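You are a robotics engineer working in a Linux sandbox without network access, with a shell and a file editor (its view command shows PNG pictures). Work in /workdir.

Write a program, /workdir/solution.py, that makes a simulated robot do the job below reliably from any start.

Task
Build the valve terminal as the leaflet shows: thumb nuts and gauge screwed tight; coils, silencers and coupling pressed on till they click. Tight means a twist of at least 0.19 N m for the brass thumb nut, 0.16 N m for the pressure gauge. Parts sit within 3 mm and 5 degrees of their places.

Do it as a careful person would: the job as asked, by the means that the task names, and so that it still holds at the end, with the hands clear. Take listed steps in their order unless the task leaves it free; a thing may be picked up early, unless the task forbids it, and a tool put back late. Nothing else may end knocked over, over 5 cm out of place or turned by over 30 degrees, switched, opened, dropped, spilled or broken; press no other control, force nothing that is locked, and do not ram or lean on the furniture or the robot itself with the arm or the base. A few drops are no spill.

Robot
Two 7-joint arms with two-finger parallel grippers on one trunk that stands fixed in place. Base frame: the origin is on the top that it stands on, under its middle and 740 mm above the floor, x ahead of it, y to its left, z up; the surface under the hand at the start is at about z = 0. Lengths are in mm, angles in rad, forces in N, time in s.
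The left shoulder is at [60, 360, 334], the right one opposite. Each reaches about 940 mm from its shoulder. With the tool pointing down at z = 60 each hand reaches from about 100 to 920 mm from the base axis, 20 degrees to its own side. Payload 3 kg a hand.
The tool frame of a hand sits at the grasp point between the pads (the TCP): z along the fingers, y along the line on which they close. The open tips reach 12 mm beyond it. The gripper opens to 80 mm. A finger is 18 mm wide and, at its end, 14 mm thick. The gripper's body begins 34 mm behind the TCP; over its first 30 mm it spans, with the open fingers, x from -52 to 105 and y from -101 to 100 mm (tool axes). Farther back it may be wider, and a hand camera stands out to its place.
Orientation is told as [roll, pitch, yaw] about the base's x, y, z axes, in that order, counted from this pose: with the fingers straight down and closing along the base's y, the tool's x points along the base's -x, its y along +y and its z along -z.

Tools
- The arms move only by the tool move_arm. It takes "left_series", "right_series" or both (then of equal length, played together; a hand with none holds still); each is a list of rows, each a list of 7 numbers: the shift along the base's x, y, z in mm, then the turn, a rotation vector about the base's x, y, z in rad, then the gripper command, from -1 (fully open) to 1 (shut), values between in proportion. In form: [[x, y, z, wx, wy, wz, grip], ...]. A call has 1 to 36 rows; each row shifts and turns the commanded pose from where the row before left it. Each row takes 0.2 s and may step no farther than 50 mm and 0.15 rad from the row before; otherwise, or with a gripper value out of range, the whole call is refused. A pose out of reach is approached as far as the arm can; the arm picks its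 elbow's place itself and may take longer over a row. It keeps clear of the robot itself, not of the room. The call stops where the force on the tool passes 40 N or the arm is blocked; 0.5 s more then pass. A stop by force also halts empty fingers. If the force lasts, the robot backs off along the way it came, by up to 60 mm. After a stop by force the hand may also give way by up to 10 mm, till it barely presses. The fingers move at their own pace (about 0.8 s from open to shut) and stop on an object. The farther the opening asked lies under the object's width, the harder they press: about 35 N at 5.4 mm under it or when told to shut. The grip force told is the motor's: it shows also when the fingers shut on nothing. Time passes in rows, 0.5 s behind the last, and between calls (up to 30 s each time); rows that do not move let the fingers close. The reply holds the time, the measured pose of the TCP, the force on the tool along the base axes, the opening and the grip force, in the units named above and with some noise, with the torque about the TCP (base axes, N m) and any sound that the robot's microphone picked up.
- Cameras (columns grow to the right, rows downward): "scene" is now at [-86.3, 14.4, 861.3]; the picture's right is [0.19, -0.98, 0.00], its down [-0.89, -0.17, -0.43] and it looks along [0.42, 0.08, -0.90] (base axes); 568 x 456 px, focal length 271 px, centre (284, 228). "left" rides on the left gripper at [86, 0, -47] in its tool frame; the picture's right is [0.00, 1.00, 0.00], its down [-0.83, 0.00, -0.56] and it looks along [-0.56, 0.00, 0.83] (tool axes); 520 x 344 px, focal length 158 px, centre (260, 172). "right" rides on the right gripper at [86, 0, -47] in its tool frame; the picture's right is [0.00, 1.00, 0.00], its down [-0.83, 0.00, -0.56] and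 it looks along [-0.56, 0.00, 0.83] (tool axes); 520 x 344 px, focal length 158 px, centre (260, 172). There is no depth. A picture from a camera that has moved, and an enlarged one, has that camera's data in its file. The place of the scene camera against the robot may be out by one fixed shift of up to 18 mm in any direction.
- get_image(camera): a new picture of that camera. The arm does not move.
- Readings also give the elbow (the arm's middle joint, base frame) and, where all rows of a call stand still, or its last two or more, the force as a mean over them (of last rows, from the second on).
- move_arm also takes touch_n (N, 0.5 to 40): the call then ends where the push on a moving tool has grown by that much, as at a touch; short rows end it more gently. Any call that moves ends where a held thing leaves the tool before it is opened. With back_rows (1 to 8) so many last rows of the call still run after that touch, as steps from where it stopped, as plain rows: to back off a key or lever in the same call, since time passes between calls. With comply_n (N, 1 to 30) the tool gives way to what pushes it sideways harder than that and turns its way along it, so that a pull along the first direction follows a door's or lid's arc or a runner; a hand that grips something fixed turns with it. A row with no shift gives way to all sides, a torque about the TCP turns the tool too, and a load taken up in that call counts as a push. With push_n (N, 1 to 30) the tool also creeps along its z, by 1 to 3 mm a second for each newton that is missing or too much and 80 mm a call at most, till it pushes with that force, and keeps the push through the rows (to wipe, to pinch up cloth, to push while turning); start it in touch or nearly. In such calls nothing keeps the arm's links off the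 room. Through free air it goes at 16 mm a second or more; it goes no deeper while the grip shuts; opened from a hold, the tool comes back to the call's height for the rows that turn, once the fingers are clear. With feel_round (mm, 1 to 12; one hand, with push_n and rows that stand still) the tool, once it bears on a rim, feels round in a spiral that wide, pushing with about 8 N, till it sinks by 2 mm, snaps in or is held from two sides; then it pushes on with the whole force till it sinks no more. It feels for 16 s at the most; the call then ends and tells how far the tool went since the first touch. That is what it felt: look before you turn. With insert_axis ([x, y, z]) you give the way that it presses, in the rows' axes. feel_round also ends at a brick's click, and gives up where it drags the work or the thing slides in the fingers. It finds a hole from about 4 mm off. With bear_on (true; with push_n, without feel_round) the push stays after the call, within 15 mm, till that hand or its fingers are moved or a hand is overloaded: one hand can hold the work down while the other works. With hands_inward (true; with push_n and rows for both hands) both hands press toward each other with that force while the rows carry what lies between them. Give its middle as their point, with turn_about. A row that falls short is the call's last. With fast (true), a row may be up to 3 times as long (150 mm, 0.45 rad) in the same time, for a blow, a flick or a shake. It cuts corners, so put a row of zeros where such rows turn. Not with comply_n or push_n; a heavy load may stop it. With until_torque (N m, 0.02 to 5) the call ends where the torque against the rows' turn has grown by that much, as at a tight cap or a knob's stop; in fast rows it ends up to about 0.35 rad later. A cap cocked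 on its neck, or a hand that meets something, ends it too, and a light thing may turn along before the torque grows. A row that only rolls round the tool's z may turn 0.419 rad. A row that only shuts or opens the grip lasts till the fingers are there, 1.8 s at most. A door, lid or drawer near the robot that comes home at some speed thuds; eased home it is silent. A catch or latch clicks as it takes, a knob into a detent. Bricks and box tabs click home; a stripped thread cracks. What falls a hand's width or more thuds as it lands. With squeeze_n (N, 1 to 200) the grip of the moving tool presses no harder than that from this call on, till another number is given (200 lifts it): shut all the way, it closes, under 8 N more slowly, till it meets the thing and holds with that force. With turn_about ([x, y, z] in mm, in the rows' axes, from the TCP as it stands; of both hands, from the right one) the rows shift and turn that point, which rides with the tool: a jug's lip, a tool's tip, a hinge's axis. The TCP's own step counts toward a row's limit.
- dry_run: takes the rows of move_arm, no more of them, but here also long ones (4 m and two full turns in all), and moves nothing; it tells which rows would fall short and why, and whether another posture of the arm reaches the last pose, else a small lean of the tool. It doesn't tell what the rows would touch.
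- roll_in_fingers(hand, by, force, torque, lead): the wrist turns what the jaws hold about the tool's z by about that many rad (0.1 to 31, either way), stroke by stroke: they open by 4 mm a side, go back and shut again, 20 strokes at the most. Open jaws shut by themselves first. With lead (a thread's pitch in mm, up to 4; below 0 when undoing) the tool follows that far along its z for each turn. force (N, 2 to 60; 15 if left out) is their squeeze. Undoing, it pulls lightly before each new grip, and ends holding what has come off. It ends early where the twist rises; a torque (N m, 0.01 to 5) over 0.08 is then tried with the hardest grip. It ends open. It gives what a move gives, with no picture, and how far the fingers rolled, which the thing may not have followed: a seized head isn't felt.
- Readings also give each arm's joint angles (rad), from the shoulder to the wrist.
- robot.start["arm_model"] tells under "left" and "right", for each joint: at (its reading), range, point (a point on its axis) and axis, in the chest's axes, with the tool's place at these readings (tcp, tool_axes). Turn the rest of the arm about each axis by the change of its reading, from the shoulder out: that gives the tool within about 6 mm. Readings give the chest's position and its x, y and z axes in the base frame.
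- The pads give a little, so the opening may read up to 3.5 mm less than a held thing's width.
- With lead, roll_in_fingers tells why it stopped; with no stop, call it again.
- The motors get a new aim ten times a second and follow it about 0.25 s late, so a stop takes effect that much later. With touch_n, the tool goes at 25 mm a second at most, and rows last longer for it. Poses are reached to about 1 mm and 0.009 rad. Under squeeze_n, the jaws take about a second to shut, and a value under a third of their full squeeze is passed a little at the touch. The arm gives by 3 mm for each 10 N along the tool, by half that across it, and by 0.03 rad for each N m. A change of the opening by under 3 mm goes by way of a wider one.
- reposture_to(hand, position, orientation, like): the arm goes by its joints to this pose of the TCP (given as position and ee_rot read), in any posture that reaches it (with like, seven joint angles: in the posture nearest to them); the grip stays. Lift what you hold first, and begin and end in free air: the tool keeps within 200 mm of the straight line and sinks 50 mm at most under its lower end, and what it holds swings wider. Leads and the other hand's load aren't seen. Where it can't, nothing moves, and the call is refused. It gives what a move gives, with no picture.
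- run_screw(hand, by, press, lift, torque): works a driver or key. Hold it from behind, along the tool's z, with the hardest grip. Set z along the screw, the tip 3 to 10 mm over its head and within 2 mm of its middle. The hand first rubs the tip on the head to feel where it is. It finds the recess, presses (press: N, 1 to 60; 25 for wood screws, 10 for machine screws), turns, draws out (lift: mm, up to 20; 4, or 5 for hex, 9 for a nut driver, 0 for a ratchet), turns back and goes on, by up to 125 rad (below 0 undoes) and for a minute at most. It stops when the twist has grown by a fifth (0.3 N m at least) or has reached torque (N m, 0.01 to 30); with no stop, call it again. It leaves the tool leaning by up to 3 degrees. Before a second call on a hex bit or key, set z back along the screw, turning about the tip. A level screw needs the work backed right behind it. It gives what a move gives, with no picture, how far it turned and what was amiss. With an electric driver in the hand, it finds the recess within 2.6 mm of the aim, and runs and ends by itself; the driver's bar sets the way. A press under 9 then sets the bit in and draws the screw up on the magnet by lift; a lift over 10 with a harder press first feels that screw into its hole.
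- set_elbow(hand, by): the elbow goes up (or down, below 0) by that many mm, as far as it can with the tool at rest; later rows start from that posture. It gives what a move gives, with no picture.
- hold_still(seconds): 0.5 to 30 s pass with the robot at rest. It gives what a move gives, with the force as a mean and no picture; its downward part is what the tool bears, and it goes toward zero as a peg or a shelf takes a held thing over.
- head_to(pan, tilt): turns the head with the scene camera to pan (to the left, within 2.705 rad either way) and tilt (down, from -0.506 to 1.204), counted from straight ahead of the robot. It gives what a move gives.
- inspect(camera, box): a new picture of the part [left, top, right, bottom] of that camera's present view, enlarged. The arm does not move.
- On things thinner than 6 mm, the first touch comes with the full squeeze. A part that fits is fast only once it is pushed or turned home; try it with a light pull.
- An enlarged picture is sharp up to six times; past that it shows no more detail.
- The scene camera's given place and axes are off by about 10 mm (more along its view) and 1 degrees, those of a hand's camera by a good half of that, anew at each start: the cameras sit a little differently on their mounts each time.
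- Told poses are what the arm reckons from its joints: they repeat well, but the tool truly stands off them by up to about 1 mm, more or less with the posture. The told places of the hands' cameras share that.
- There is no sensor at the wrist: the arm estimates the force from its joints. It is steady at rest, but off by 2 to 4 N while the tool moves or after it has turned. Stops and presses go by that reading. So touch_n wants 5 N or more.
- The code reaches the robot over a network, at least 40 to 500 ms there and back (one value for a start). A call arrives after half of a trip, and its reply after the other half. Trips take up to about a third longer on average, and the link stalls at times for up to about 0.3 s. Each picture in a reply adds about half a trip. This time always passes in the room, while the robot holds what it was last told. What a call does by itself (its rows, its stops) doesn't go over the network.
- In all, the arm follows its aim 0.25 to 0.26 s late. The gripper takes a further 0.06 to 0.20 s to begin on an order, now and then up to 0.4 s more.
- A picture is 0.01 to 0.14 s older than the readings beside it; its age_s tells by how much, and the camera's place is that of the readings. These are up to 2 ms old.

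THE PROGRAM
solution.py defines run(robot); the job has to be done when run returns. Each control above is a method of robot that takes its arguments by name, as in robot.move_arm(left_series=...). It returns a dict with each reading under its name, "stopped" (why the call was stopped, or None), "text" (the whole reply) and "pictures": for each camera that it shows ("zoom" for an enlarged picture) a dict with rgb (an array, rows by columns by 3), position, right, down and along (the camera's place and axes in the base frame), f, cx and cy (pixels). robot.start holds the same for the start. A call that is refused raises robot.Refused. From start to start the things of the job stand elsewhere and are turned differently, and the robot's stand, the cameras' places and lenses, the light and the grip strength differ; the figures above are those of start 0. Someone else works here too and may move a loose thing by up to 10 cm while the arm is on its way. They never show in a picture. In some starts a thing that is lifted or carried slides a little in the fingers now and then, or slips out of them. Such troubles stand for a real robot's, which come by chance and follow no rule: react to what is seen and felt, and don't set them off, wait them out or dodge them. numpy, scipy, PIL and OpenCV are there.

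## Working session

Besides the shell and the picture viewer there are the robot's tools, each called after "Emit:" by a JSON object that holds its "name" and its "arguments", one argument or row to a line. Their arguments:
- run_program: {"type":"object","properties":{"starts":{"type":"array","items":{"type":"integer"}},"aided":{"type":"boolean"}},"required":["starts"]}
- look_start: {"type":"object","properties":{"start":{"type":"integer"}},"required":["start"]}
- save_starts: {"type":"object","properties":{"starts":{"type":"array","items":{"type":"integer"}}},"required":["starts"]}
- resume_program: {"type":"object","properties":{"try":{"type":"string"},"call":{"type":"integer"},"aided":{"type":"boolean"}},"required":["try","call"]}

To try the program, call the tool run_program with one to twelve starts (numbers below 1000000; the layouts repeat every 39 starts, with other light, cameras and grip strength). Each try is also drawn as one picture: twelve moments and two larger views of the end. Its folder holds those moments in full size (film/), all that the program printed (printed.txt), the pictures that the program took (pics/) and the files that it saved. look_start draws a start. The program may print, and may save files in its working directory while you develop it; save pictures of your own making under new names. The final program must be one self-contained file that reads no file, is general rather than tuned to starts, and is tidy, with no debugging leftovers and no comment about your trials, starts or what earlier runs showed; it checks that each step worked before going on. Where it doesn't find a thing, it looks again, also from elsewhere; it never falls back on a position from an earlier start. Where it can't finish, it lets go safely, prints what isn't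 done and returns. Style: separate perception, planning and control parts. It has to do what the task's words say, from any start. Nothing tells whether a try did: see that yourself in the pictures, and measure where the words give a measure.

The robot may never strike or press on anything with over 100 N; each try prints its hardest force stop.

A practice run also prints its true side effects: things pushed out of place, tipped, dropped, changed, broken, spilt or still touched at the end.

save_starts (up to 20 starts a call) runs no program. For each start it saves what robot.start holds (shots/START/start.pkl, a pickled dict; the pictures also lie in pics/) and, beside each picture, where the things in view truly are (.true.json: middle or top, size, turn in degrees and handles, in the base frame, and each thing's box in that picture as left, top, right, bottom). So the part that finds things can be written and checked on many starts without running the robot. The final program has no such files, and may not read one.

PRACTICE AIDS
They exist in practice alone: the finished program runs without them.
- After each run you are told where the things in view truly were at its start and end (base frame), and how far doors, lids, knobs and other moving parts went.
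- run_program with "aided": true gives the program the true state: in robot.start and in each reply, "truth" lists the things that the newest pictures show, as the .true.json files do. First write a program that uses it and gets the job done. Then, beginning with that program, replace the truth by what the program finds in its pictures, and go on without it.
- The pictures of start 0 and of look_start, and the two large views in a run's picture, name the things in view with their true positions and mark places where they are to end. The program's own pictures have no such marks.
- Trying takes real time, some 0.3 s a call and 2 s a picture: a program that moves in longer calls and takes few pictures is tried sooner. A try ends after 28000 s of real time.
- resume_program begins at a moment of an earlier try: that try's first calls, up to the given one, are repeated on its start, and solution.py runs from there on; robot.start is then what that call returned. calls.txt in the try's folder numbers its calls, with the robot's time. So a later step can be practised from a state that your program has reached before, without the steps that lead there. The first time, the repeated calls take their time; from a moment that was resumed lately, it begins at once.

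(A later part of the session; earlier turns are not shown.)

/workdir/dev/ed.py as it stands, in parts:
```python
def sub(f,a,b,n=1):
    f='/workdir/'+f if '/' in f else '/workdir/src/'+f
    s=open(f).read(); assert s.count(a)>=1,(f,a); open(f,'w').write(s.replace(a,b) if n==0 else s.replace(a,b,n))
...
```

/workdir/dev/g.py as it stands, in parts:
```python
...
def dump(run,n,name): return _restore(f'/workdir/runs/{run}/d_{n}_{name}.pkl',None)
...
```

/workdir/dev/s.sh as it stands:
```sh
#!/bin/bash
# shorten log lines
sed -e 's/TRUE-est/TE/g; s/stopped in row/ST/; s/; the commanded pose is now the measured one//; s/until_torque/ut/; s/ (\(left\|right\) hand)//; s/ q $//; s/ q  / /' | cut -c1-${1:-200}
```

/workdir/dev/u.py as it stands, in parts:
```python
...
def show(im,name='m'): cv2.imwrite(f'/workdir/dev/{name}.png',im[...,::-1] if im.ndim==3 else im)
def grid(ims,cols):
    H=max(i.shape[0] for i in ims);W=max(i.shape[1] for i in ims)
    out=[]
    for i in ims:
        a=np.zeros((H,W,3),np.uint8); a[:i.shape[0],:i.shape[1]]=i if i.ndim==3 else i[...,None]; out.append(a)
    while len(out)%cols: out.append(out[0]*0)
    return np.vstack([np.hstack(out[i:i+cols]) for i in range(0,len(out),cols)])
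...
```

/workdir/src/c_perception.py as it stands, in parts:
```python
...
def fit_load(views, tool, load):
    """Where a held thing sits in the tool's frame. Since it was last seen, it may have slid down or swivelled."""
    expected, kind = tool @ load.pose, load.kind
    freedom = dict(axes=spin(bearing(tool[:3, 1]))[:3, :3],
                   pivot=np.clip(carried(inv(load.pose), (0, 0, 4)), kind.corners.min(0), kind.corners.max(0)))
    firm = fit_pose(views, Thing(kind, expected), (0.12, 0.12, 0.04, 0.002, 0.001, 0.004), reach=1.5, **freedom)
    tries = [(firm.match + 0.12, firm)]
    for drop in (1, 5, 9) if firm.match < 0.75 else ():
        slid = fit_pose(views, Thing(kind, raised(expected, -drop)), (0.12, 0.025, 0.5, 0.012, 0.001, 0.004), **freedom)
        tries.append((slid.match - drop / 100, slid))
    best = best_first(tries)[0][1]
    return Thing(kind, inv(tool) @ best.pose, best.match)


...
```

```bash
cd /workdir && cat src/b_things.py && cat dev/foot.py dev/sum.sh dev/r.sh dev/ed.py
```

```text
# ======================================================================================================================
# The things of the job
# ======================================================================================================================

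class Kind:
    """A sort of thing. Its origin is the middle of its underside, and its length lies along x.

    period: the least turn about z after which it looks the same; 0 if it is round.
    rests:  the ways in which it can lie on a level surface, as rotation vectors; the first is the usual one.
    """

    def __init__(self, name, solids, period, rests=((0, 0, 0),), spacing=5.0):
        self.name, self.solids, self.period = name, solids, period
        self.colours = np.array([solid.colour for solid in solids] + [ANY])
        self.points = np.vstack([surface(solid, spacing) for solid in solids if solid.half.min() > 0.1])
        low, high = self.points.min(0), self.points.max(0)
        self.middle, self.size = (low + high) / 2, high - low
        self.corners = self.middle + CORNERS * self.size / 2
        turns = [pose(turn=turn) for turn in rests]
        self.rests = [raised(turn, -carried(turn, self.points)[:, 2].min()) for turn in turns]


class Part(Kind):
    """A sort of part, and how it is handled.

    widths:   its width between the pads, for each of its axes along which they may close.
    zone:     the stretch of its height on which the pads hold.
    holds:    places of the grasp point (off its middle, over its underside) in a grasp from above, the best first.
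    entry:    how far above its seat it meets the pins, studs or port that it goes on.
    clicks:   whether it is pressed on till it clicks.
    thread:   how far it is screwed down; 0 if it has no thread.
    """

    def __init__(self, name, solids, period, rests, widths, zone, holds, entry, clicks=False, thread=0):
        super().__init__(name, solids, period, ((0, 0, 0), *rests))
        self.widths, self.zone, self.holds = widths, zone, holds
        self.entry, self.clicks, self.thread = entry, clicks, thread


class Thing:
    """A thing of some kind at some pose; match tells how well it agreed with a picture, from 0 to 1."""

    def __init__(self, kind, frame, match=1.0):
        self.kind, self.pose, self.match = kind, frame, match
        self.middle = carried(frame, kind.middle)

    def points(self):
        return carried(self.pose, self.kind.points)

    def tilt(self):
        return angle_between(self.pose[:3, 2], (0, 0, 1))

    def settled(self):
        """The thing as it comes to rest on the table."""
        excess = min((self.tilt() - Thing(self.kind, rest).tilt() for rest in self.kind.rests), key=abs)
        frame = moved(self.pose, turn=excess * unit(np.cross(self.pose[:3, 2], (0, 0, 1))), about=self.middle)
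        return Thing(self.kind, raised(frame, -carried(frame, self.kind.points)[:, 2].min()))


def distance(points, things):
    """The least distance between some points and some things."""
    return min((gaps(thing.kind.solids, carried(inv(thing.pose), np.atleast_2d(points))).min() for thing in things),
               default=np.inf)


LYING, ON_LEFT, ON_RIGHT, UPSIDE_DOWN = (0, PI / 2, 0), (PI / 2, 0, 0), (-PI / 2, 0, 0), (0, PI, 0)

PLATE = Part("seal plate",
             [box((-28, 28), (-12, 12), (0, 4), GREEN)]
             + [disc(radius, 4, ANY, (x, 0)) for x, radius in ((-17, 4), (-8, 2.5), (0, 2.5), (8, 2.5), (17, 4))],
             PI, (), widths={0: 56, 1: 24}, zone=(0, 4), holds=((0, 9.5), (0, 13.2)), entry=12)
VALVE = Part("solenoid valve",
             [box((-28, 28), (-12, 12), (0, 28)), box((-28.03, -27.97), (-9, 9), (5, 23), DARK)]
             + [box((-23, 23), (y - 0.03, y + 0.03), (6.7, 22.5), BLUE) for y in (-12, 12)]
             + [box((-14, 14), (y - 0.06, y + 0.06), (9.6, 19.5), ANY) for y in (-12, 12)]
             + bevelled(4.3, (28, 51), YELLOW, 1.3, (14, 0)),
             2 * PI, (ON_LEFT, ON_RIGHT), widths={0: 56, 1: 24}, zone=(0, 28), holds=((0, 22), (0, 30)), entry=8)
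BLOCK = Part("blanking block",
             [box((-28, 28), (-12, 12), (0, 28), RED)] + [disc(4, 0, ANY, (x, 0)) for x in (-17, 17)],
             PI, (ON_LEFT, UPSIDE_DOWN), widths={0: 56, 1: 24}, zone=(0, 28), holds=((0, 22), (0, 30)), entry=8)
BAR = Part("clamp bar",
           [box((-120, 120), (-8, 8), (0, 8), BLUE)] + [disc(4, 8, ANY, (x, 0)) for x in (-108, 108)],
           PI, (), widths={1: 16}, zone=(0, 8), holds=[(x, 13.5) for x in (28, 60, -28, 95, -60, -95)], entry=20)
NUT = Part("thumb nut",
           [cylinder(7, (0, 5), YELLOW), *bevelled(12.35, (5, 15), YELLOW, 0.6), disc(3.2, 15, ANY), disc(3.2, 0, ANY)],
           0, (UPSIDE_DOWN, LYING), widths={1: 24.5}, zone=(5, 15), holds=((0, 15.5),), entry=12, thread=6)
COIL = Part("valve coil",
            bevelled(12.3, (0, 22), DARK, 0.8) + bevelled(8, (22, 26.3), YELLOW, 0.7),
            0, (LYING, UPSIDE_DOWN), widths={1: 24.6}, zone=(0, 22), holds=((0, 18), (0, 23)), entry=23, clicks=True)
GAUGE = Part("pressure gauge",
             [cylinder(4.7, (0, 18), YELLOW), *bevelled(18, (18, 33), DARK, 1), disc(16, 33, PALE)],
             0, ((0, 0.93, 0), LYING, UPSIDE_DOWN), widths={1: 36}, zone=(18, 33), holds=((0, 36),), entry=6, thread=2)
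COUPLING = Part("hose coupling",
                [cylinder(4.7, (0, 12)), cylinder(8.5, (12, 28), DARK), cylinder(7, (28, 31.5), BLUE),
                 cylinder(8.5, (31.5, 34), BLUE), disc(4, 34, ANY)],
                0, (LYING, UPSIDE_DOWN), widths={1: 17}, zone=(12, 34), holds=((0, 28), (0, 33)), entry=12, clicks=True)
SILENCER = Part("silencer",
                [cylinder(4.7, (0, 12), DARK), cylinder(9, (12, 17), DARK), *bevelled(8, (17, 45), PALE, 1)],
                0, (LYING,), widths={1: 16}, zone=(21, 45), holds=((0, 41),), entry=12, clicks=True)
PARTS = (PLATE, VALVE, BLOCK, BAR, NUT, COIL, GAUGE, COUPLING, SILENCER)

WORK_AREA = box((-400, 380), (-560, 555), (0, 60))  # in the manifold's frame
STATIONS, STUDS, PORTS, MANIFOLD_TOP, RAIL_TOP = (66, 22, -22, -66), (108, -108), (90, 30, -30, -90), 28, 10
MANIFOLD = Kind("manifold",
                [box((-92, 36), (-124, 124), (0, 28))]
                + [box((x - 9, x + 9), (-140, 140), (0, 5)) for x in (-78, 20)]
                + [cylinder(3, (28, 40), at=(x, y)) for x in (-17, 17) for y in STATIONS]
                + [cylinder(3, (28, 80), at=(-16, y)) for y in STUDS]
                + [disc(3, 28, DARK, (x, y)) for x in (-8, 0, 8) for y in STATIONS]
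                + [disc(6, 28, ANY, (-68, y)) for y in PORTS], 2 * PI, spacing=7)

# Things that are not part of the terminal: they are told from the parts and kept clear of.
HOLDER = Kind("holder", [box((-100, 100), (-18, 18), (0, 15), DARK)], PI, spacing=7)
CAP = Kind("cylinder cap", [cylinder(20, (0, 14), BLUE), disc(5, 14, ANY)], 0)
RAIL = Kind("rail under a plate", [box((-14, 14), (-38, 38), (0, RAIL_TOP))], PI)
SURROUNDINGS = Kind("wall and boards of the neighbouring benches",
                    [box((420, 421), (-900, 900), (0, 600)), box((170, 420), (545, 1100), (0, 275)),
                     box((170, 420), (-1200, -650), (0, 275))], 2 * PI, spacing=20)
UNSEEN = Kind("whatever may stand on the benches", [box((250, 900), (-1200, 1200), (0, 280))], 2 * PI, spacing=20)
CLUTTER = Kind("unknown thing", [cylinder(9, (0, 25), ANY)], 0)
LEAFLET = Kind("leaflet",
               [box((0, 297), (-212, 212), (-25, 0), ANY), box((50, 59.5), (-154.5, -51.5), (-0.03, 0.03), BLUE)]
               + [box(xs, ys, (-0.03, 0.03), RED) for xs, ys in (((59.5, 78.5), (-121.5, -108.5)),
                                                                 ((66, 73), (79, 89)), ((51, 60), (83, 95)))]
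               + [disc(6.7, 0, YELLOW, (54.5, y)) for y in (-45, -161)]
               + [disc(4.6, 0, YELLOW, at) for at in ((60, 55), (81.5, 141), (70.5, -68), (70.5, -91), (70.5, -138.5))],
               2 * PI, ((0, -1.082, 0),), spacing=14)

# The leaflet's steps in their order: each part and its seat in the manifold's frame.
Step = namedtuple("Step", "part seat")
STEPS = ([Step(PLATE, pose((0, y, 28))) for y in STATIONS]
         + [Step(part, pose((0, y, 32))) for part, y in zip((VALVE, VALVE, BLOCK, VALVE), STATIONS)]
         + [Step(BAR, pose((-16, 0, 60), (0, 0, PI / 2)))]
         + [Step(NUT, pose((-16, y, 68))) for y in STUDS]
         + [Step(COIL, pose((14, STATIONS[k], 60))) for k in (0, 1, 3)]
         + [Step(GAUGE, pose((-68, PORTS[2], 22))), Step(COUPLING, pose((-68, PORTS[1], 16)))]
         + [Step(SILENCER, pose((-68, PORTS[k], 16))) for k in (0, 3)])
TIGHT = {NUT: 0.19, GAUGE: 0.16}
THREAD_PITCH = 1.0

# The gripper in its tool frame.
TIP = 12.0
HAND_BODY = [box((-23, 23), (-101, 101), (-100, -34)), box((-52, 0), (-16, 16), (-100, -45)),
             box((0, 105), (-17, 17), (-90, -62)), box((68, 98), (-17, 17), (-70, -43)),
             cylinder(48, (-260, -100))]
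HAND_POINTS = np.vstack([surface(solid, 25) for solid in HAND_BODY])


def fingers(opening):
    inner = opening / 2
    return [box((-width, width), (side * inner, side * (inner + thickness)), zs)
            for side in (-1, 1) for width, thickness, zs in ((9, 14, (-8, TIP)), (10, 20, (-20, -8)),
                                                             (11, 27, (-36, -20)))]


def finger_corners(opening):
    return np.vstack([solid.middle + CORNERS * solid.half for solid in fingers(opening)])


OPEN_FINGERS = finger_corners(80)
GRIPPER_POINTS = np.vstack([surface(solid, 35) for solid in HAND_BODY[:-1]] + [finger_corners(40)[1::2]])

# ---- dev footer ----
import sys as _sys, time as _time, pickle as _pickle, traceback as _tb, os as _os
np.set_printoptions(precision=3, suppress=True, linewidth=200)
def _d(t):
    if t is None: return 'None'
    return f'{t.kind.name.split()[-1]}({t.pose[0,3]:.1f},{t.pose[1,3]:.1f},{t.pose[2,3]:.1f} y{np.degrees(bearing(t.pose[:3,0])):.1f} t{np.degrees(t.tilt()):.1f} m{t.match:.2f})'
def _t(T):
    return 'None' if T is None else f'[{T[0,3]:.1f},{T[1,3]:.1f},{T[2,3]:.1f} h{np.degrees(wrapped(heading_of(T))):.0f} l{-np.degrees(np.arctan2(T[2,0],-T[2,2])):.0f}]'
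class _Proxy:
    def __init__(s, r, n=0): s._r, s.n, s.start, s.Refused, s.t, s.truth = r, n, r.start, r.Refused, 0, None
    limit, h = 1e9, 'right'
    def __getattr__(s, name):
        if name.startswith('_'): raise AttributeError(name)
        f = getattr(s._r, name)
        def g(**k):
            s.n += 1
            opts = {a: (len(b) if a.endswith('series') else np.round(b, 2).tolist() if isinstance(b, (list, float)) else b) for a, b in k.items() if a != 'insert_axis'}
            try: r = f(**k)
            except s.Refused as e:
                print(f'  #{s.n} {name} {opts} REFUSED {e}', flush=True); s.n -= 1; raise
            s.t = r.get('time_s', s.t)
            if s.t > s.limit: raise SystemError('dev limit')
            if r.get('truth'): s.truth = r['truth']
            h = s.h = k.get('hand') or ('left' if 'left_series' in k else 'right' if 'right_series' in k else s.h)
            if name == 'dry_run': print(f'  #{s.n} dry', 'ok' if 'every row' in r['text'] else r['text'][:330].replace('\n', ' '), flush=True)
            elif h + '_position' in r and name != 'head_to':
                extra = [l for l in r['text'].split('\n') if not l.startswith(('left_', 'right_', 'chest', 'head pan', 'time_s', 'left joints', 'right joints', 'stops so'))]
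                print(f'  #{s.n} t{s.t:.0f}', '' if name == 'move_arm' else name, str(opts).replace("'", '').replace('_series', ''), r[h + '_position'], r[h + '_ee_rot'], 'F', r[h + '_force'], 'T', r[h + '_wrist_torque'][2], 'o', r[h + '_opening'], 'q', np.round(r[h + '_joint angles'], 1).tolist() if name != 'move_arm' or len(k[h + '_series']) > 8 else '', *extra, flush=True)
            else: print(f'  #{s.n} {name}', *opts.values(), flush=True)
            return r
        return g
def _wrap(owner, name, show):
    f = owner[name] if isinstance(owner, dict) else getattr(owner, name)
    def g(*a, **k):
        t = _time.process_time(); r = f(*a, **k); t = _time.process_time() - t
        if not (name in ('plan', 'drag') and not a[-2 if name == 'plan' else -1]): print(f'{name}:', show(r, *a), f'cpu{t:.1f}' if t > .5 else '', flush=True); return r
    owner.__setitem__(name, g) if isinstance(owner, dict) else setattr(owner, name, g)
_wrap(Bench, 'take_stock', lambda r, *a: _dump('stock', *a) + ' '.join(_d(t) for t in r))
_wrap(Planner, 'plan', lambda r, s, step, things, *a: f'{step.part.name} of {len(things)}: ' + (f'{r.side} cost {r.cost:.1f} {_d(r.thing)} {_t(r.pick.tool)} w{r.grasp.width} o{r.pick.opening} c{r.pick.cost:.1f}' if r else 'None'))
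def _true(kind, p):
    T = [t for t in (_R[0].truth or []) if 'centre' in t and kind.name.split()[-1] in t['name']]
    if not T: return ''
    t = min(T, key=lambda t: norm(np.array(t['centre']) - p))
    return f"TRUE-est {np.round(np.array(t['centre']) - p, 1)} y{t['yaw']} t{t['tilt']}"
_wrap(globals(), 'fit_load', lambda r, v, t, l: _dump('load', v, t, l) + f'{_d(l)} -> {_d(r)} ' + _true(l.kind, carried(t, r.middle)))
_wrap(globals(), 'calibrate', lambda r, v, *a: f'{np.r_[difference(np.eye(4), r[0])]} {r[1][:2,3]} {bearing(r[1][:3,0]):.4f} agree {r[2]:.2f}/{len(v)}')
_wrap(globals(), 'find_manifold', lambda r, *a: _d(r))
_wrap(globals(), 'find_leaflet', lambda r, *a: _d(r))
_wrap(globals(), 'fit_seated', lambda r, v, t, o: _dump('seated', v, t, o) + f'{_d(t)} -> {_d(r)} ' + _true(t.kind, t.middle))
_wrap(Planner, 'drag', lambda r, *a: f'{r.side} {_t(r.pick.tool)} {r.drag}' if r else 'None')
_wrap(Planner, 'stroke', lambda r, *a: f'{r.side} {_t(r.tool)} o{r.opening} a{r.angle:.1f} c{r.cost:.1f}' if r else 'None')
_fit = fit_pose
def fit_pose(*a, **k):
    r = _fit(*a, **k); who = _sys._getframe(1).f_code.co_name
    if who not in ('best_fit', '<listcomp>', 'fit_load', 'fit_seated'): print(f'fit[{who}]: {_d(a[1])} -> {_d(r)}', _dump(who, a, k, r), _true(r.kind, r.middle), flush=True)
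    return r
class _Pickler(_pickle.Pickler):
    def persistent_id(s, o):
        if isinstance(o, _Proxy): return 'robot'
        if isinstance(o, (Kind, type)):
            for n, v in globals().items():
                if v is o: return n
    def reducer_override(s, o):
        return (View, o._args) if isinstance(o, View) else NotImplemented
_vi = View.__init__
def _v(s, *a): _vi(s, *a); s._args = a
View.__init__ = _v
_R, LIMIT = [None], 520
def _dump(name, *a):
    if not _R[0]: return ''
    with open(f'd_{_R[0].n}_{name}.pkl', 'wb') as f: _Pickler(f).dump(a)
    return ''
def _restore(path, robot):
    class U(_pickle.Unpickler):
        def persistent_load(s, n): return robot if n == 'robot' else globals()[n]
    return U(open(path, 'rb')).load()
_persist = Job.persist
def _p(s, action, *a):
    if not s.bench or action.__name__ == '<lambda>': return _persist(s, action, *a)
    print(f'== {action.__name__} {len(s.bench.seated)} {a[0].part.name if a and isinstance(a[0], Step) else ""} call {s.robot.n} t{s.robot.t:.0f}', flush=True)
    with open(f'state_{s.robot.n}.pkl', 'wb') as f: _Pickler(f).dump(s.__dict__)
    s.robot.limit = s.robot.t + LIMIT if s.robot.t else 1e9
    return _persist(s, action, *a)
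Job.persist = _p
_run = run
def run(robot):
    out = _sys.stdout; _sys.stdout = open('out.txt', 'w'); t = _time.time()
    robot = _R[0] = _Proxy(robot, RESUME[1] if RESUME else 0); robot.t = robot.start.get('time_s', 0)
    if RESUME:
        def init(s, r):
            s.__dict__.update(_restore(f'/workdir/runs/{RESUME[0]}/state_{RESUME[1]}.pkl', r))
        Job.__init__, Job.prepare = init, lambda s: True
    try: (globals().get('experiment') or _run)(robot)
    except Exception: print(_tb.format_exc()); print(_tb.format_exc()[-600:], file=out)
    print(f'END t{robot.t:.0f} real {_time.time() - t:.0f} cpu {_time.process_time():.0f}', flush=True)
    _sys.stdout = out
#!/bin/bash
# sum.sh RUN : mishaps and force stops per start
for f in /workdir/runs/$1*/out.txt; do echo "--- $(basename $(dirname $f)) $(tail -1 $f | cut -c1-60) refused $(grep -c REFUSED $f)"
awk '/^==/{s=$3} /^trying again|^giving up|Error|leant on/{sub(/trying again: (the )?/,""); if (/leant on/) $0="LEANT"; print "  " NR " s" s " " substr($0,1,80)} /passed its limit/&&/^  #/{print "  " NR " s" s " FORCE STOP"}' $f | uniq -f1 | head -${2:-12}; done
#!/bin/bash
sed -e "s/'//g; s/reposture_to {hand: \([lr]\)[a-z]*, position: /RP \1 /; s/, orientation: [^]]*\], like://; s/F \[[^]]*\] T [-0-9.]* //; s/ it found no way there; nothing moved//; s/\(\.[0-9]\)[0-9]\([],]\)/\1\2/g" | /workdir/dev/s.sh ${1:-170}
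def sub(f,a,b,n=1):
    f='/workdir/'+f if '/' in f else '/workdir/src/'+f
    s=open(f).read(); assert s.count(a)>=1,(f,a); open(f,'w').write(s.replace(a,b) if n==0 else s.replace(a,b,n))
def cut(f,a,b,new):
    "replace from a up to (not including) b"
    f='/workdir/'+f if '/' in f else '/workdir/src/'+f
    s=open(f).read(); i=s.index(a); j=s.index(b,i+1) if b else len(s); open(f,'w').write(s[:i]+new+s[j:])
A,B,C,D,E,F='a_geometry.py','b_things.py','c_perception.py','d_planning.py','e_control.py','f_job.py'
```

```bash
cd /workdir/dev && python - <<'E'
from ed import *
sub(C,"(0.12, 0.12, 0.04, 0.002, 0.001, 0.004), reach=1.5","(0.12, 0.35, 0.1, 0.002, 0.001, 0.004), reach=2.5")
E
cd /workdir; grep -n "^== " runs/025_start93/out.txt | tail -2; awk '/^== put_on 15/{p=1} p' runs/025_start93/out.txt | grep -v "inspect\|dry ok" | dev/r.sh 200 | head -90
```

```text
1014:== screw 15 pressure gauge call 811 t1316
1055:== put_on 15 hose coupling call 849 t1414
== put_on 15 hose coupling call 849 t1414
plan: hose coupling of 1: right cost 19.5 coupling(111.1,-464.0,0.0 y72.2 t0.0 m0.85) [111.1,-469.2,26.0 h-90 l-60] w17 o35 c0.9 cpu1.1
  #850 t1418 RP l [429.7, -47.0, 225.4] [0.8, 0.1, -0.0, 2.2, 0.0, 0.7, 0.9]} [429.8, -45.5, 225.6] [-0.0, -0.007, 0.173] o 40.3 q [0.9, 0.1, -0.1, 2.2, 0.0, 0.8, 1.0]
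  #851 t1421 RP l [550.2, 184.2, 329.6] [0.4, -0.1, -0.1, 2.2, 0.1, 0.9, 0.3]} [550.5, 183.4, 329.6] [-0.141, -0.044, 0.085] o 40.3 q [0.5, -0.1, -0.1, 2.2, 0.1, 0.9, 0.3]
  #852 t1423 RP l [538.7, 513.1, 331.2] [-0.2, -0.1, -0.0, 2.2, 0.1, 0.9, 0.2]} [538.3, 512.8, 331.0] [-0.122, -0.037, 0.639] o 40.3 q [-0.3, -0.2, -0.1, 2.3, 0.1, 1.0, 0.2]
  #853 t1425 RP l [335.6, 758.1, 331.3] [-1.0, -0.2, 0.0, 2.3, 0.1, 0.9, 0.1]} [336.0, 757.1, 331.0] [-0.086, -0.037, 1.189] o 40.3 q [-1.1, -0.2, 0.1, 2.3, 0.1, 1.0, 0.1]
  #854 t1427 RP l [35.6, 825.2, 329.2] [-1.8, -0.2, 0.1, 2.3, 0.1, 1.0, 0.0]} [35.2, 824.3, 329.6] [-0.049, -0.021, 1.747] o 40.3 q [-1.8, -0.3, 0.1, 2.4, 0.1, 1.0, 0.0]
  #855 t1430 RP l [-232.8, 698.1, 324.5] [-2.6, -0.3, 0.3, 2.4, 0.1, 1.0, -0.0]} [-232.1, 698.3, 324.5] [0.0, 0.007, 2.302] o 40.3 q [-2.5, -0.3, 0.2, 2.4, 0.1, 1.0, -0.0]
  #857 t1434  {right: 18} [111.4, -469.1, 132.4] [0.012, 1.112, -1.558] o 34.8 q [-2.0, -0.0, 0.6, 2.9, 0.2, 1.4, 0.0]
take_stock: coupling(110.3,-464.8,0.0 y70.1 t0.0 m1.00) 
plan: hose coupling of 1: right cost 17.5 coupling(110.3,-464.8,0.0 y70.1 t0.0 m1.00) [110.3,-470.0,26.0 h-90 l-60] w17 o35 c0.8 cpu1.3
  #859 t1438  {right: 3} [109.9, -470.9, 65.2] [-0.002, 1.052, -1.569] o 34.8
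fit[fetch]: coupling(110.3,-464.8,0.0 y70.1 t0.0 m1.00) -> coupling(110.2,-464.2,0.0 y67.9 t0.0 m1.00)  
fit[fetch]: coupling(110.2,-464.2,0.0 y67.9 t0.0 m1.00) -> coupling(110.3,-464.3,-0.0 y66.4 t0.0 m0.99)  
  #861 t1439  {right: 1} [110.0, -470.8, 65.2] [0.0, 1.052, -1.569] o 34.8
  #862 t1442  {right: 10, touch_n: 8} [109.7, -470.2, 26.6] [0.0, 1.052, -1.569] o 34.8 q [-2.0, 0.5, 0.5, 2.8, -0.1, 1.0, 0.2]
  #863 t1443  {right: 1, touch_n: 8} [109.7, -470.1, 26.5] [0.0, 1.052, -1.569] o 34.8
  #864 t1444  {right: 1} [109.9, -469.5, 27.2] [0.0, 1.052, -1.569] o 15.9
  #865 t1446  {right: 5} [109.4, -469.4, 129.2] [0.002, 1.113, -1.565] o 15.9
  #867 t1448  {right: 7} [243.5, -717.0, 128.4] [0.004, 1.056, -1.562] o 15.9
  #868 t1449  {right: 3} [243.3, -717.1, 43.5] [0.005, 1.056, -1.562] o 15.9
fit_load: coupling(-20.2,0.0,18.1 y-180.0 t119.7 m1.00) -> coupling(-20.2,-0.0,18.1 y180.0 t119.7 m0.86)  
  #870 t1451  {right: 4, touch_n: 8} [243.5, -717.2, 32.0] [0.005, 1.056, -1.562] o 15.9
  #871 t1452  {right: 6, push_n: 6} [243.7, -717.7, 27.1] [0.004, 1.058, -1.562] o 15.9
  #872 t1454  {right: 1} [243.8, -717.7, 27.1] [0.005, 1.056, -1.562] o 32.9
  #873 t1456  {right: 5} [243.7, -716.9, 123.5] [0.005, 1.053, -1.562] o 32.9
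plan: hose coupling of 1: right cost 5.8 coupling(243.7,-712.0,0.0 y-89.7 t0.0 m1.00) [243.7,-712.0,28.0 h-60 l0] w17 o35 c0.0 
  #875 t1459  {right: 12} [243.9, -710.8, 128.7] [0.0, -0.009, -1.0] o 34.8 q [-1.8, -0.0, 0.7, 2.7, 0.1, 0.4, -0.1]
take_stock:  cpu1.2
  #878 t1465  {right: 19} [243.9, -732.0, 149.1] [0.0, -0.003, 1.572] o 79.9 q [-1.6, -0.0, 0.5, 2.7, 0.0, 0.5, -2.7]
take_stock:  cpu1.7
  #884 t1473  {right: 23} [243.7, -691.8, 149.0] [0.004, -0.009, -1.574] o 79.9 q [-1.8, -0.2, 0.8, 2.8, 0.3, 0.5, 0.3]
take_stock:  cpu6.2
  #889 t1483 RP r [-232.8, -698.1, 324.5] [-2.6, -0.3, 0.3, 2.4, 0.1, 1.0, -0.0]} [-232.1, -699.1, 324.8] [-0.002, 0.012, -2.3] o 79.9 q [-2.5, -0.3, 0.2, 2.4, 0.1, 1.0, -0.0]
  #890 head_to 0 1.2
  #891 get_image scene
take_stock: silencer(486.5,-594.5,0.0 y-50.4 t0.0 m0.94) silencer(276.3,-452.2,-0.0 y-121.8 t0.0 m0.90) cpu6.3
  #905 t1499  {right: 28} [170.5, -716.3, 219.5] [0.005, -0.002, 1.567] o 79.9 q [-1.4, -0.4, 0.2, 2.8, 0.1, 0.7, -2.9]
take_stock: silencer(278.3,-451.0,-0.0 y-122.6 t0.0 m0.85) cpu1.4
  #908 t1504 RP r [43.5, -761.1, 253.0] [-1.8, -0.3, 0.2, 2.6, 0.0, 0.8, -1.9]} [43.4, -761.7, 252.6] [0.005, 0.0, 0.274] o 79.9 q [-1.7, -0.3, 0.1, 2.6, 0.1, 0.8, -1.9]
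  #909 t1506 RP r [-97.4, -756.0, 288.1] [-2.2, -0.3, 0.2, 2.5, 0.0, 0.9, -1.0]} [-97.8, -756.4, 288.7] [0.0, 0.007, -1.021] o 79.9 q [-2.1, -0.3, 0.1, 2.5, 0.0, 0.9, -1.0]
  #910 t1508 RP r [-232.8, -698.1, 324.5] [-2.6, -0.3, 0.3, 2.4, 0.1, 1.0, -0.0]} [-233.1, -698.8, 324.4] [0.002, 0.005, -2.304] o 79.9 q [-2.5, -0.3, 0.2, 2.4, 0.1, 1.0, -0.0]
  #911 t1509 RP l [-232.8, 698.1, 324.5] [-2.6, -0.3, 0.3, 2.4, 0.1, 1.0, -0.0]} [-232.1, 698.3, 324.5] [0.0, 0.007, 2.302] o 40.3 q [-2.5, -0.3, 0.2, 2.4, 0.1, 1.0, -0.0]
  #912 t1512 RP r [119.5, -823.1, 313.1] [-1.5, -0.2, 0.1, 2.4, 0.0, 0.8, -0.6]} [119.8, -823.7, 313.5] [-0.063, -0.061, -0.777] o 79.9 q [-1.5, -0.3, 0.1, 2.4, 0.0, 0.9, -0.7]
  #913 t1514 RP r [460.8, -631.4, 302.1] [-0.5, -0.2, -0.0, 2.4, -0.0, 0.7, -1.3]} [461.1, -631.4, 301.7] [-0.179, -0.021, 0.7] o 79.9 q [-0.6, -0.2, -0.0, 2.5, -0.0, 0.7, -1.3]
  #914 t1516 RP r [542.3, -232.2, 291.5] [0.3, -0.2, -0.1, 2.5, -0.0, 0.5, -1.9]} [541.8, -231.8, 291.6] [-0.232, 0.133, 2.265] o 79.9 q [0.4, -0.2, -0.1, 2.5, -0.1, 0.6, -2.0]
  #915 t1518 RP r [283.3, 99.9, 281.8] [1.3, -0.1, -0.2, 2.5, -0.1, 0.4, -2.5]} [282.8, 99.8, 282.1] [-0.136, 0.327, -2.487] o 79.9 q [1.3, -0.2, -0.2, 2.5, -0.1, 0.4, -2.6]
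  #916 t1520 RP r [193.9, 22.9, 170.0] [1.1, -0.1, 0.1, 2.7, 0.0, 0.5, -2.4]} [194.0, 22.4, 169.8] [0.0, 0.002, -2.6] o 79.9 q [1.1, -0.1, 0.1, 2.7, 0.0, 0.6, -2.4]
  #918 t1521  {right: 1} [193.6, 23.1, 169.9] [0.0, 0.002, -2.618] o 79.9
take_stock: coil(-39.0,17.3,26.3 y6.4 t180.0 m0.64) holder(-93.2,-67.4,0.0 y-157.3 t0.0 m0.50) cpu7.6
  #923 t1537 RP r [435.1, -329.7, 245.8] [0.3, -0.4, -0.2, 2.7, -0.2, 0.7, -2.4]} [434.7, -330.1, 245.9] [0.068, 0.071, 2.732] o 79.9 q [0.3, -0.4, -0.2, 2.7, -0.3, 0.8, -2.4]
  #924 t1539 RP r [218.6, -658.7, 284.2] [-0.5, -0.7, -0.5, 2.7, -0.5, 1.0, -2.4]} [218.0, -658.9, 284.1] [0.089, 0.084, 1.789] o 79.9 q [-0.5, -0.7, -0.5, 2.8, -0.5, 1.0, -2.4]
  #925 t1541 RP r [-127.6, -604.1, 273.3] [-1.3, -1.0, -0.8, 2.8, -0.8, 1.2, -2.4]} [-128.1, -604.0, 273.3] [0.073, 0.035, 0.868] o 79.9 q [-1.4, -1.0, -0.8, 2.8, -0.8, 1.3, -2.4]
  #926 t1543 RP r [-223.7, -323.2, 223.0] [-2.1, -1.3, -1.1, 2.8, -1.0, 1.4, -2.4]} [-224.1, -323.6, 223.1] [0.0, -0.042, 0.0] o 79.9 q [-2.2, -1.3, -1.1, 2.9, -1.1, 1.5, -2.4]
  #928 t1544  {right: 1} [-223.0, -322.2, 222.9] [0.042, -0.047, 0.0] o 79.9
take_stock:  cpu0.6
  #931 t1548 RP r [-261.0, -356.4, 332.8] [-2.3, -0.9, -0.6, 2.7, -0.6, 1.3, -1.6]} [-261.5, -356.9, 332.7] [0.035, 0.138, -0.9] o 79.9 q [-2.3, -1.0, -0.7, 2.7, -0.7, 1.4, -1.6]
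  #932 t1550 RP r [-278.5, -503.1, 374.2] [-2.4, -0.6, -0.1, 2.5, -0.2, 1.1, -0.8]} [-278.7, -503.6, 374.3] [-0.122, 0.119, -1.656] o 79.9 q [-2.4, -0.6, -0.2, 2.6, -0.3, 1.2, -0.8]
  #933 t1552 RP r [-232.8, -698.1, 324.5] [-2.6, -0.3, 0.3, 2.4, 0.1, 1.0, -0.0]} [-233.0, -698.4, 324.5] [0.0, 0.007, -2.304] o 79.9 q [-2.5, -0.3, 0.2, 2.4, 0.1, 1.0, -0.0]
  #934 t1553 RP l [-232.8, 698.1, 324.5] [-2.6, -0.3, 0.3, 2.4, 0.1, 1.0, -0.0]} [-232.2, 698.2, 324.5] [0.0, 0.007, 2.302] o 40.3 q [-2.5, -0.3, 0.2, 2.4, 0.1, 1.0, -0.0]
  #935 t1556 RP r [82.9, -796.4, 269.2] [-1.6, -0.2, 0.1, 2.5, 0.0, 0.8, -0.0]} [83.4, -796.8, 269.5] [0.004, 0.007, -1.536] o 79.9 q [-1.6, -0.2, 0.1, 2.5, 0.0, 0.9, -0.0]
  #936 t1558 RP r [367.0, -643.8, 217.3] [-0.8, -0.2, 0.0, 2.6, 0.0, 0.7, 0.0]} [367.4, -643.9, 216.9] [-0.004, 0.0, -0.775] o 79.9 q [-0.8, -0.2, 0.0, 2.6, 0.0, 0.7, 0.0]
  #937 t1560 RP r [451.3, -347.9, 170.0] [0.0, -0.1, -0.0, 2.7, -0.0, 0.5, 0.0]} [450.9, -348.2, 170.1] [0.0, -0.003, 0.0] o 79.9 q [0.0, -0.2, 0.0, 2.8, 0.0, 0.6, 0.0]
  #939 t1561  {right: 1} [451.0, -348.0, 169.9] [0.002, 0.005, -0.002] o 79.9
take_stock:  
  #944 t1565 RP r [366.7, -644.0, 217.9] [-0.8, -0.2, 0.1, 2.6, 0.0, 0.7, -0.0]} [366.4, -644.3, 217.5] [0.005, 0.004, -0.773] o 79.9 q [-0.8, -0.2, 0.1, 2.6, 0.0, 0.7, -0.0]
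  #945 t1567 RP r [82.3, -796.3, 270.2] [-1.7, -0.2, 0.2, 2.5, 0.0, 0.8, -0.0]} [82.4, -795.7, 270.1] [0.002, 0.007, -1.539] o 79.9 q [-1.7, -0.3, 0.2, 2.5, 0.1, 0.9, -0.0]
  #946 t1570 RP r [-232.8, -698.1, 324.5] [-2.6, -0.3, 0.3, 2.4, 0.1, 1.0, -0.0]} [-233.0, -697.5, 324.7] [0.002, 0.005, -2.306] o 79.9 q [-2.5, -0.3, 0.2, 2.4, 0.1, 1.0, -0.0]
  #947 t1572 RP l [-284.0, 502.2, 365.0] [-2.4, -0.6, -0.2, 2.5, -0.3, 1.1, -0.8]} [-283.3, 502.2, 365.5] [0.105, 0.106, 1.644] o 40.3 q [-2.4, -0.6, -0.3, 2.6, -0.3, 1.2, -0.8]
  #948 t1574 RP l [-265.6, 352.4, 323.6] [-2.3, -0.9, -0.6, 2.7, -0.6, 1.3, -1.6]} [-265.5, 352.6, 323.7] [-0.037, 0.115, 0.888] o 40.3 q [-2.4, -0.9, -0.7, 2.7, -0.7, 1.3, -1.7]
  #949 t1576 RP l [-222.8, 307.8, 222.8] [-2.2, -1.2, -1.1, 2.8, -1.0, 1.4, -2.5]} [-223.2, 307.5, 222.9] [-0.033, -0.047, 0.0] o 40.3 q [-2.3, -1.2, -1.1, 2.9, -1.0, 1.4, -2.5]
  #951 t1578  {left: 1} [-222.9, 307.7, 222.9] [-0.033, -0.047, 0.0] o 79.9
take_stock:  cpu0.9
  #954 t1582 RP l [-197.5, 583.1, 323.8] [-1.5, -0.8, -0.7, 2.6, -0.7, 1.3, -1.7]} [-197.1, 583.8, 323.9] [-0.122, 0.133, 0.096] o 79.9 q [-1.5, -0.9, -0.7, 2.6, -0.7, 1.4, -1.7]
  #955 t1584 RP l [193.1, 733.9, 372.9] [-0.7, -0.4, -0.3, 2.4, -0.3, 1.2, -0.8]} [192.6, 733.8, 372.6] [0.036, 0.215, 0.028] o 79.9 q [-0.7, -0.5, -0.3, 2.4, -0.4, 1.3, -0.9]
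  #956 t1586 RP l [538.2, 338.3, 329.4] [0.0, -0.1, 0.0, 2.1, -0.0, 1.2, -0.0]} [537.1, 337.7, 329.1] [0.042, 0.153, -0.157] o 79.9 q [0.0, -0.1, 0.1, 2.2, -0.1, 1.2, -0.1]
  #957 t1588 RP l [218.0, -183.5, 256.8] [0.8, 0.2, 0.4, 1.9, 0.2, 1.1, 0.7]} [215.8, -183.8, 256.6] [-0.091, 0.3, -0.356] o 79.9 q [0.8, 0.3, 0.4, 2.0, 0.3, 1.2, 0.7]
  #958 t1590 RP l [410.3, -154.0, 220.0] [0.9, 0.3, 0.0, 1.9, -0.0, 0.8, 0.9]} [410.1, -154.2, 220.7] [0.002, 0.002, -0.001] o 79.9 q [0.9, 0.3, 0.1, 1.9, -0.0, 0.9, 1.0]
  #960 t1591  {left: 1} [410.2, -154.3, 219.4] [0.002, 0.002, -0.001] o 79.9
take_stock:  
  #963 t1600 RP l [463.4, -101.2, 529.0] [0.1, -0.1, 0.6, 1.8, 0.3, 1.0, 0.4]} [463.0, -101.2, 529.5] [-0.435, -0.236, -0.167] o 79.9 q [0.2, -0.1, 0.6, 1.8, 0.3, 1.0, 0.4]
  #964 t1602 RP l [430.3, -126.0, 600.1] [-0.5, -0.5, 1.1, 1.7, 0.7, 1.1, -0.1]} [430.0, -126.0, 600.2] [-0.1, -0.572, -0.579] o 79.9 q [-0.6, -0.5, 1.1, 1.7, 0.7, 1.1, -0.1]
  #965 t1604 RP l [605.4, 457.4, 548.9] [-1.2, -0.4, 0.8, 1.9, 0.5, 1.0, -0.1]} [605.0, 458.4, 549.4] [-0.133, -0.449, 0.4] o 79.9 q [-1.2, -0.4, 0.8, 2.0, 0.5, 1.1, -0.1]
  #966 t1606 RP l [218.8, 841.6, 449.2] [-1.9, -0.3, 0.5, 2.1, 0.3, 1.0, -0.0]} [217.3, 841.3, 449.4] [-0.0, -0.246, 1.4] o 79.9 q [-1.9, -0.4, 0.6, 2.2, 0.3, 1.1, -0.1]
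  #967 t1608 RP l [-232.8, 698.1, 324.5] [-2.6, -0.3, 0.3, 2.4, 0.1, 1.0, -0.0]} [-233.8, 697.8, 324.8] [-0.001, 0.009, 2.304] o 79.9 q [-2.5, -0.3, 0.2, 2.4, 0.1, 1.0, -0.0]
  #968 t1611 RP r [67.3, -800.4, 372.7] [-1.6, -0.3, 0.1, 2.3, -0.0, 1.0, -0.3]} [67.8, -800.3, 372.8] [-0.119, -0.014, -1.178] o 79.9 q [-1.6, -0.4, 0.1, 2.4, -0.1, 1.1, -0.3]
  #969 t1613 RP r [350.6, -678.5, 421.2] [-0.7, -0.4, 0.0, 2.3, -0.2, 1.1, -0.6]} [351.2, -677.7, 421.6] [-0.227, 0.035, -0.073] o 79.9 q [-0.8, -0.5, 0.0, 2.4, -0.2, 1.2, -0.6]
  #970 t1616 RP r [476.5, -410.7, 467.8] [0.0, -0.5, -0.0, 2.3, -0.3, 1.2, -0.9]} [476.3, -410.8, 468.0] [-0.299, 0.141, 1.004] o 79.9 q [0.1, -0.6, -0.1, 2.3, -0.3, 1.2, -0.9]
  #971 t1618 RP r [539.5, -84.3, 379.5] [0.5, -0.0, -0.0, 2.0, -0.1, 1.0, -0.9]} [538.8, -83.9, 379.5] [-0.152, 0.091, 1.574] o 79.9 q [0.6, -0.1, -0.0, 2.0, -0.2, 1.1, -0.9]
  #972 t1620 RP r [345.6, 230.7, 220.0] [1.1, 0.4, 0.0, 1.7, -0.0, 0.9, -0.9]} [346.6, 230.1, 219.9] [-0.006, -0.002, 2.094] o 79.9 q [1.1, 0.4, 0.1, 1.8, -0.0, 0.9, -1.0]
```

```bash
cd /workdir; sed -n '/#868 /,/#880 /p' runs/025_start93/out.txt | cut -c1-260; ls runs/025_start93/pics | grep -E "^(86|87|88)"; cat dev/pics.py
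```

```text
  #868 t1449  {right: 3} [243.3, -717.1, 43.5] [0.005, 1.056, -1.562] F [-1.0, -0.4, -1.6] T -0.21 o 15.9 q 
  #869 inspect right [198, 209, 364, 319]
fit_load: coupling(-20.2,0.0,18.1 y-180.0 t119.7 m1.00) -> coupling(-20.2,-0.0,18.1 y180.0 t119.7 m0.86)  
  #870 t1451  {right: 4, touch_n: 8} [243.5, -717.2, 32.0] [0.005, 1.056, -1.562] F [0.5, 0.6, -0.7] T 0.24 o 15.9 q 
  #871 t1452  {right: 6, push_n: 6} [243.7, -717.7, 27.1] [0.004, 1.058, -1.562] F [-0.2, 0.9, 5.1] T 0.3 o 15.9 q 
  #872 t1454  {right: 1} [243.8, -717.7, 27.1] [0.005, 1.056, -1.562] F [0.3, 0.3, -0.4] T 0.25 o 32.9 q 
  #873 t1456  {right: 5} [243.7, -716.9, 123.5] [0.005, 1.053, -1.562] F [-0.3, 2.6, 0.9] T 0.06 o 32.9 q 
plan: hose coupling of 1: right cost 5.8 coupling(243.7,-712.0,0.0 y-89.7 t0.0 m1.00) [243.7,-712.0,28.0 h-60 l0] w17 o35 c0.0 
  #874 dry ok
  #875 t1459  {right: 12} [243.9, -710.8, 128.7] [0.0, -0.009, -1.05] F [-1.5, 1.1, 0.3] T -0.16 o 34.8 q [-1.8, -0.0, 0.7, 2.7, 0.1, 0.4, -0.1]
  #876 inspect right [133, 34, 416, 221]
take_stock:  cpu1.2
  #877 dry ok
  #878 t1465  {right: 19} [243.9, -732.0, 149.1] [0.0, -0.003, 1.572] F [-3.1, 6.0, 3.9] T 0.19 o 79.9 q [-1.6, -0.0, 0.5, 2.7, 0.0, 0.5, -2.7]
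  #879 inspect right [0, 0, 264, 175]
  #880 inspect right [0, 115, 264, 289]
862_zoom.json
862_zoom.png
864_zoom.json
864_zoom.png
881_zoom.json
881_zoom.png
887_zoom.json
887_zoom.png
import sys,glob
from u import *
def picfiles(run):
    run=sorted(glob.glob(f'/workdir/runs/{run}'))[0]
    ns=[int(l.split()[0]) for l in open(run+'/calls.txt') if l.split()[-1] in('inspect','get_image')]
    fs=sorted([f for f in glob.glob(run+'/pics/*.png') if '/000_' not in f],key=lambda f:int(f.split('/')[-1].split('_')[0]))
    return dict(zip(ns[len(ns)-len(fs):],fs))
if __name__=='__main__':
    F=picfiles(sys.argv[1]); ims=[]
    for n in sys.argv[2:]:
        im=cv2.imread(F[int(n)])[...,::-1].copy(); cv2.putText(im,n,(3,16),0,.6,(255,0,0),2); ims.append(im)
    show(grid(ims,min(3,len(ims))))
```

```bash
cd /workdir/dev; cat g.py; sed -n 1,30p u.py; grep -n "class View" -A32 ../src/c_perception.py; ls ../runs/025_start93/d_8[78]*
```

```text
import sys,glob,time
_s=''.join(open(f).read().rstrip('\n')+'\n\n\n' for f in sorted(glob.glob('/workdir/src/[a-f]_*.py')))+open('/workdir/dev/foot.py').read()
open('/tmp/g_src.py','w').write(_s)
exec(compile(_s,'/tmp/g_src.py','exec'))
def state(run,n):
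    j=Job.__new__(Job); j.__dict__.update(_restore(f'/workdir/runs/{run}/state_{n}.pkl',None)); return j
def dump(run,n,name): return _restore(f'/workdir/runs/{run}/d_{n}_{name}.pkl',None)
__all__=[k for k in dict(globals()) if not k.startswith('__')]
import pickle,cv2,numpy as np,glob
from scipy.spatial.transform import Rotation as Rot
from scipy.optimize import least_squares
np.set_printoptions(precision=3,suppress=True,linewidth=170)
def load(n):
    return pickle.load(open(sorted(glob.glob(f'/workdir/runs/{n}*'))[0]+'/log.pkl','rb'))
def axes(p): return np.array([p['right'],p['down'],p['along']]).T
def proj(p,P):
    v=(np.asarray(P,float)-p['position'])@axes(p)
    return np.stack([p['cx']+p['f']*v[...,0]/v[...,2]-0.5,p['cy']+p['f']*v[...,1]/v[...,2]-0.5],-1)
def ray(p,uv):
    uv=np.asarray(uv,float)
    return np.stack([(uv[...,0]+0.5-p['cx'])/p['f'],(uv[...,1]+0.5-p['cy'])/p['f'],np.ones(uv.shape[:-1])],-1)@axes(p).T
def onz(p,uv,z):
    d=ray(p,uv); return p['position']+d*((z-p['position'][2])/d[...,2:3])
def ortho(p,c,half,z,res):
    xs=c[0]+half[0]-np.arange(0,2*half[0],res); ys=c[1]+half[1]-np.arange(0,2*half[1],res)
    X,Y=np.meshgrid(xs,ys,indexing='ij'); uv=proj(p,np.stack([X,Y,X*0+z],-1)).astype(np.float32)
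    return cv2.remap(p['rgb'],uv[...,0],uv[...,1],cv2.INTER_CUBIC)
def show(im,name='m'): cv2.imwrite(f'/workdir/dev/{name}.png',im[...,::-1] if im.ndim==3 else im)
def grid(ims,cols):
    H=max(i.shape[0] for i in ims);W=max(i.shape[1] for i in ims)
    out=[]
    for i in ims:
        a=np.zeros((H,W,3),np.uint8); a[:i.shape[0],:i.shape[1]]=i if i.ndim==3 else i[...,None]; out.append(a)
    while len(out)%cols: out.append(out[0]*0)
    return np.vstack([np.hstack(out[i:i+cols]) for i in range(0,len(out),cols)])
def cam(p,e,dz=0):
    A=axes(p); q=dict(p); A2=A@Rot.from_rotvec(e[3:6]).as_matrix()
    q['position']=p['position']+A@e[:3]+[0,0,dz]; q['right'],q['down'],q['along']=A2.T; return q
23:class View:
24-    """A picture with its camera. Screens, (solids, pose) each, are the parts of the robot that stand in the way."""
25-
26-    def __init__(self, picture, correction, screens):
27-        self.told = camera_pose(picture)
28-        self.pose = self.told @ correction
29-        self.focal, self.centre = picture["f"], np.array([picture["cx"], picture["cy"]]) - 0.5
30-        rgb = cv2.GaussianBlur(np.asarray(picture["rgb"], np.float32), (0, 0), 0.6)
31-        coarse = rgb[2::4, 2::4]
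32-        pixels = np.indices(coarse.shape[:2])[::-1].reshape(2, -1).T * 4 + 2
33-        targets = carried(self.pose, np.c_[pixels - self.centre, np.full(len(pixels), self.focal)])
34-        free = np.ones(len(pixels), bool)
35-        for solids, frame in screens:
36-            free &= cast(solids, carried(inv(frame), self.pose[:3, 3]), carried(inv(frame), targets))[1] < 0
37-        free = cv2.erode(free.reshape(coarse.shape[:2]).astype(np.uint8), np.ones((3, 3), np.uint8))
38-        grey = (free > 0) & (coarse.min(2) > 0.72 * coarse.max(2)) & (coarse.min(2) > 45)
39-        table = np.median(coarse[grey], axis=0) if grey.sum() > 50 else np.full(3, 150, np.float32)
40-        self.layers = np.dstack([rgb / table, cv2.resize(free, rgb.shape[1::-1], interpolation=cv2.INTER_NEAREST)])
41-
42-    def sample(self, points):
43-        """The colours at a grid of points in the room, and whether the picture shows each."""
44-        local = carried(inv(self.pose), points)
45-        pixels = self.centre + self.focal * local[..., :2] / np.maximum(local[..., 2:], 1e-3)
46-        values = cv2.remap(self.layers, np.clip(pixels, -9, 9999).astype(np.float32), None, cv2.INTER_LINEAR)
47-        return values[..., :3], values[..., 3] > 0.99
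48-
49-
50-# Edges of a model that were looked for in a picture: the points (in the model's frame), the normals of the planes
51-# through the eye in which the picture has them, their weights (0 where none was found), and a pixel's size there.
52-Edges = namedtuple("Edges", "points normals weights grain")
53-
54-
55-def expected_edges(kind, eye, grain):
../runs/025_start93/d_876_stock.pkl
../runs/025_start93/d_882_stock.pkl
../runs/025_start93/d_888_stock.pkl
```

```bash
cd /workdir/dev; cat > v.py <<'E'
# v.py RUN n:name ... -> m.png of the views in the dumps
from g import *
from u import grid, show
ims=[]
for a in sys.argv[2:]:
    n,name=a.split(':'); d=dump(sys.argv[1],n,name)
    def find(x):
        if isinstance(x,View): return [x]
        if isinstance(x,(list,tuple)): return [v for y in x for v in find(y)]
        return []
    for v in find(d):
        im=np.array(v._args[0]['rgb']).astype(np.uint8).copy(); cv2.putText(im,n,(3,16),0,.6,(255,0,0),2); ims.append(im)
show(grid(ims,min(3,len(ims))))
E
export OMP_NUM_THREADS=1; python v.py 025_start93 876:stock 882:stock && echo ok
```

```text
ok
```

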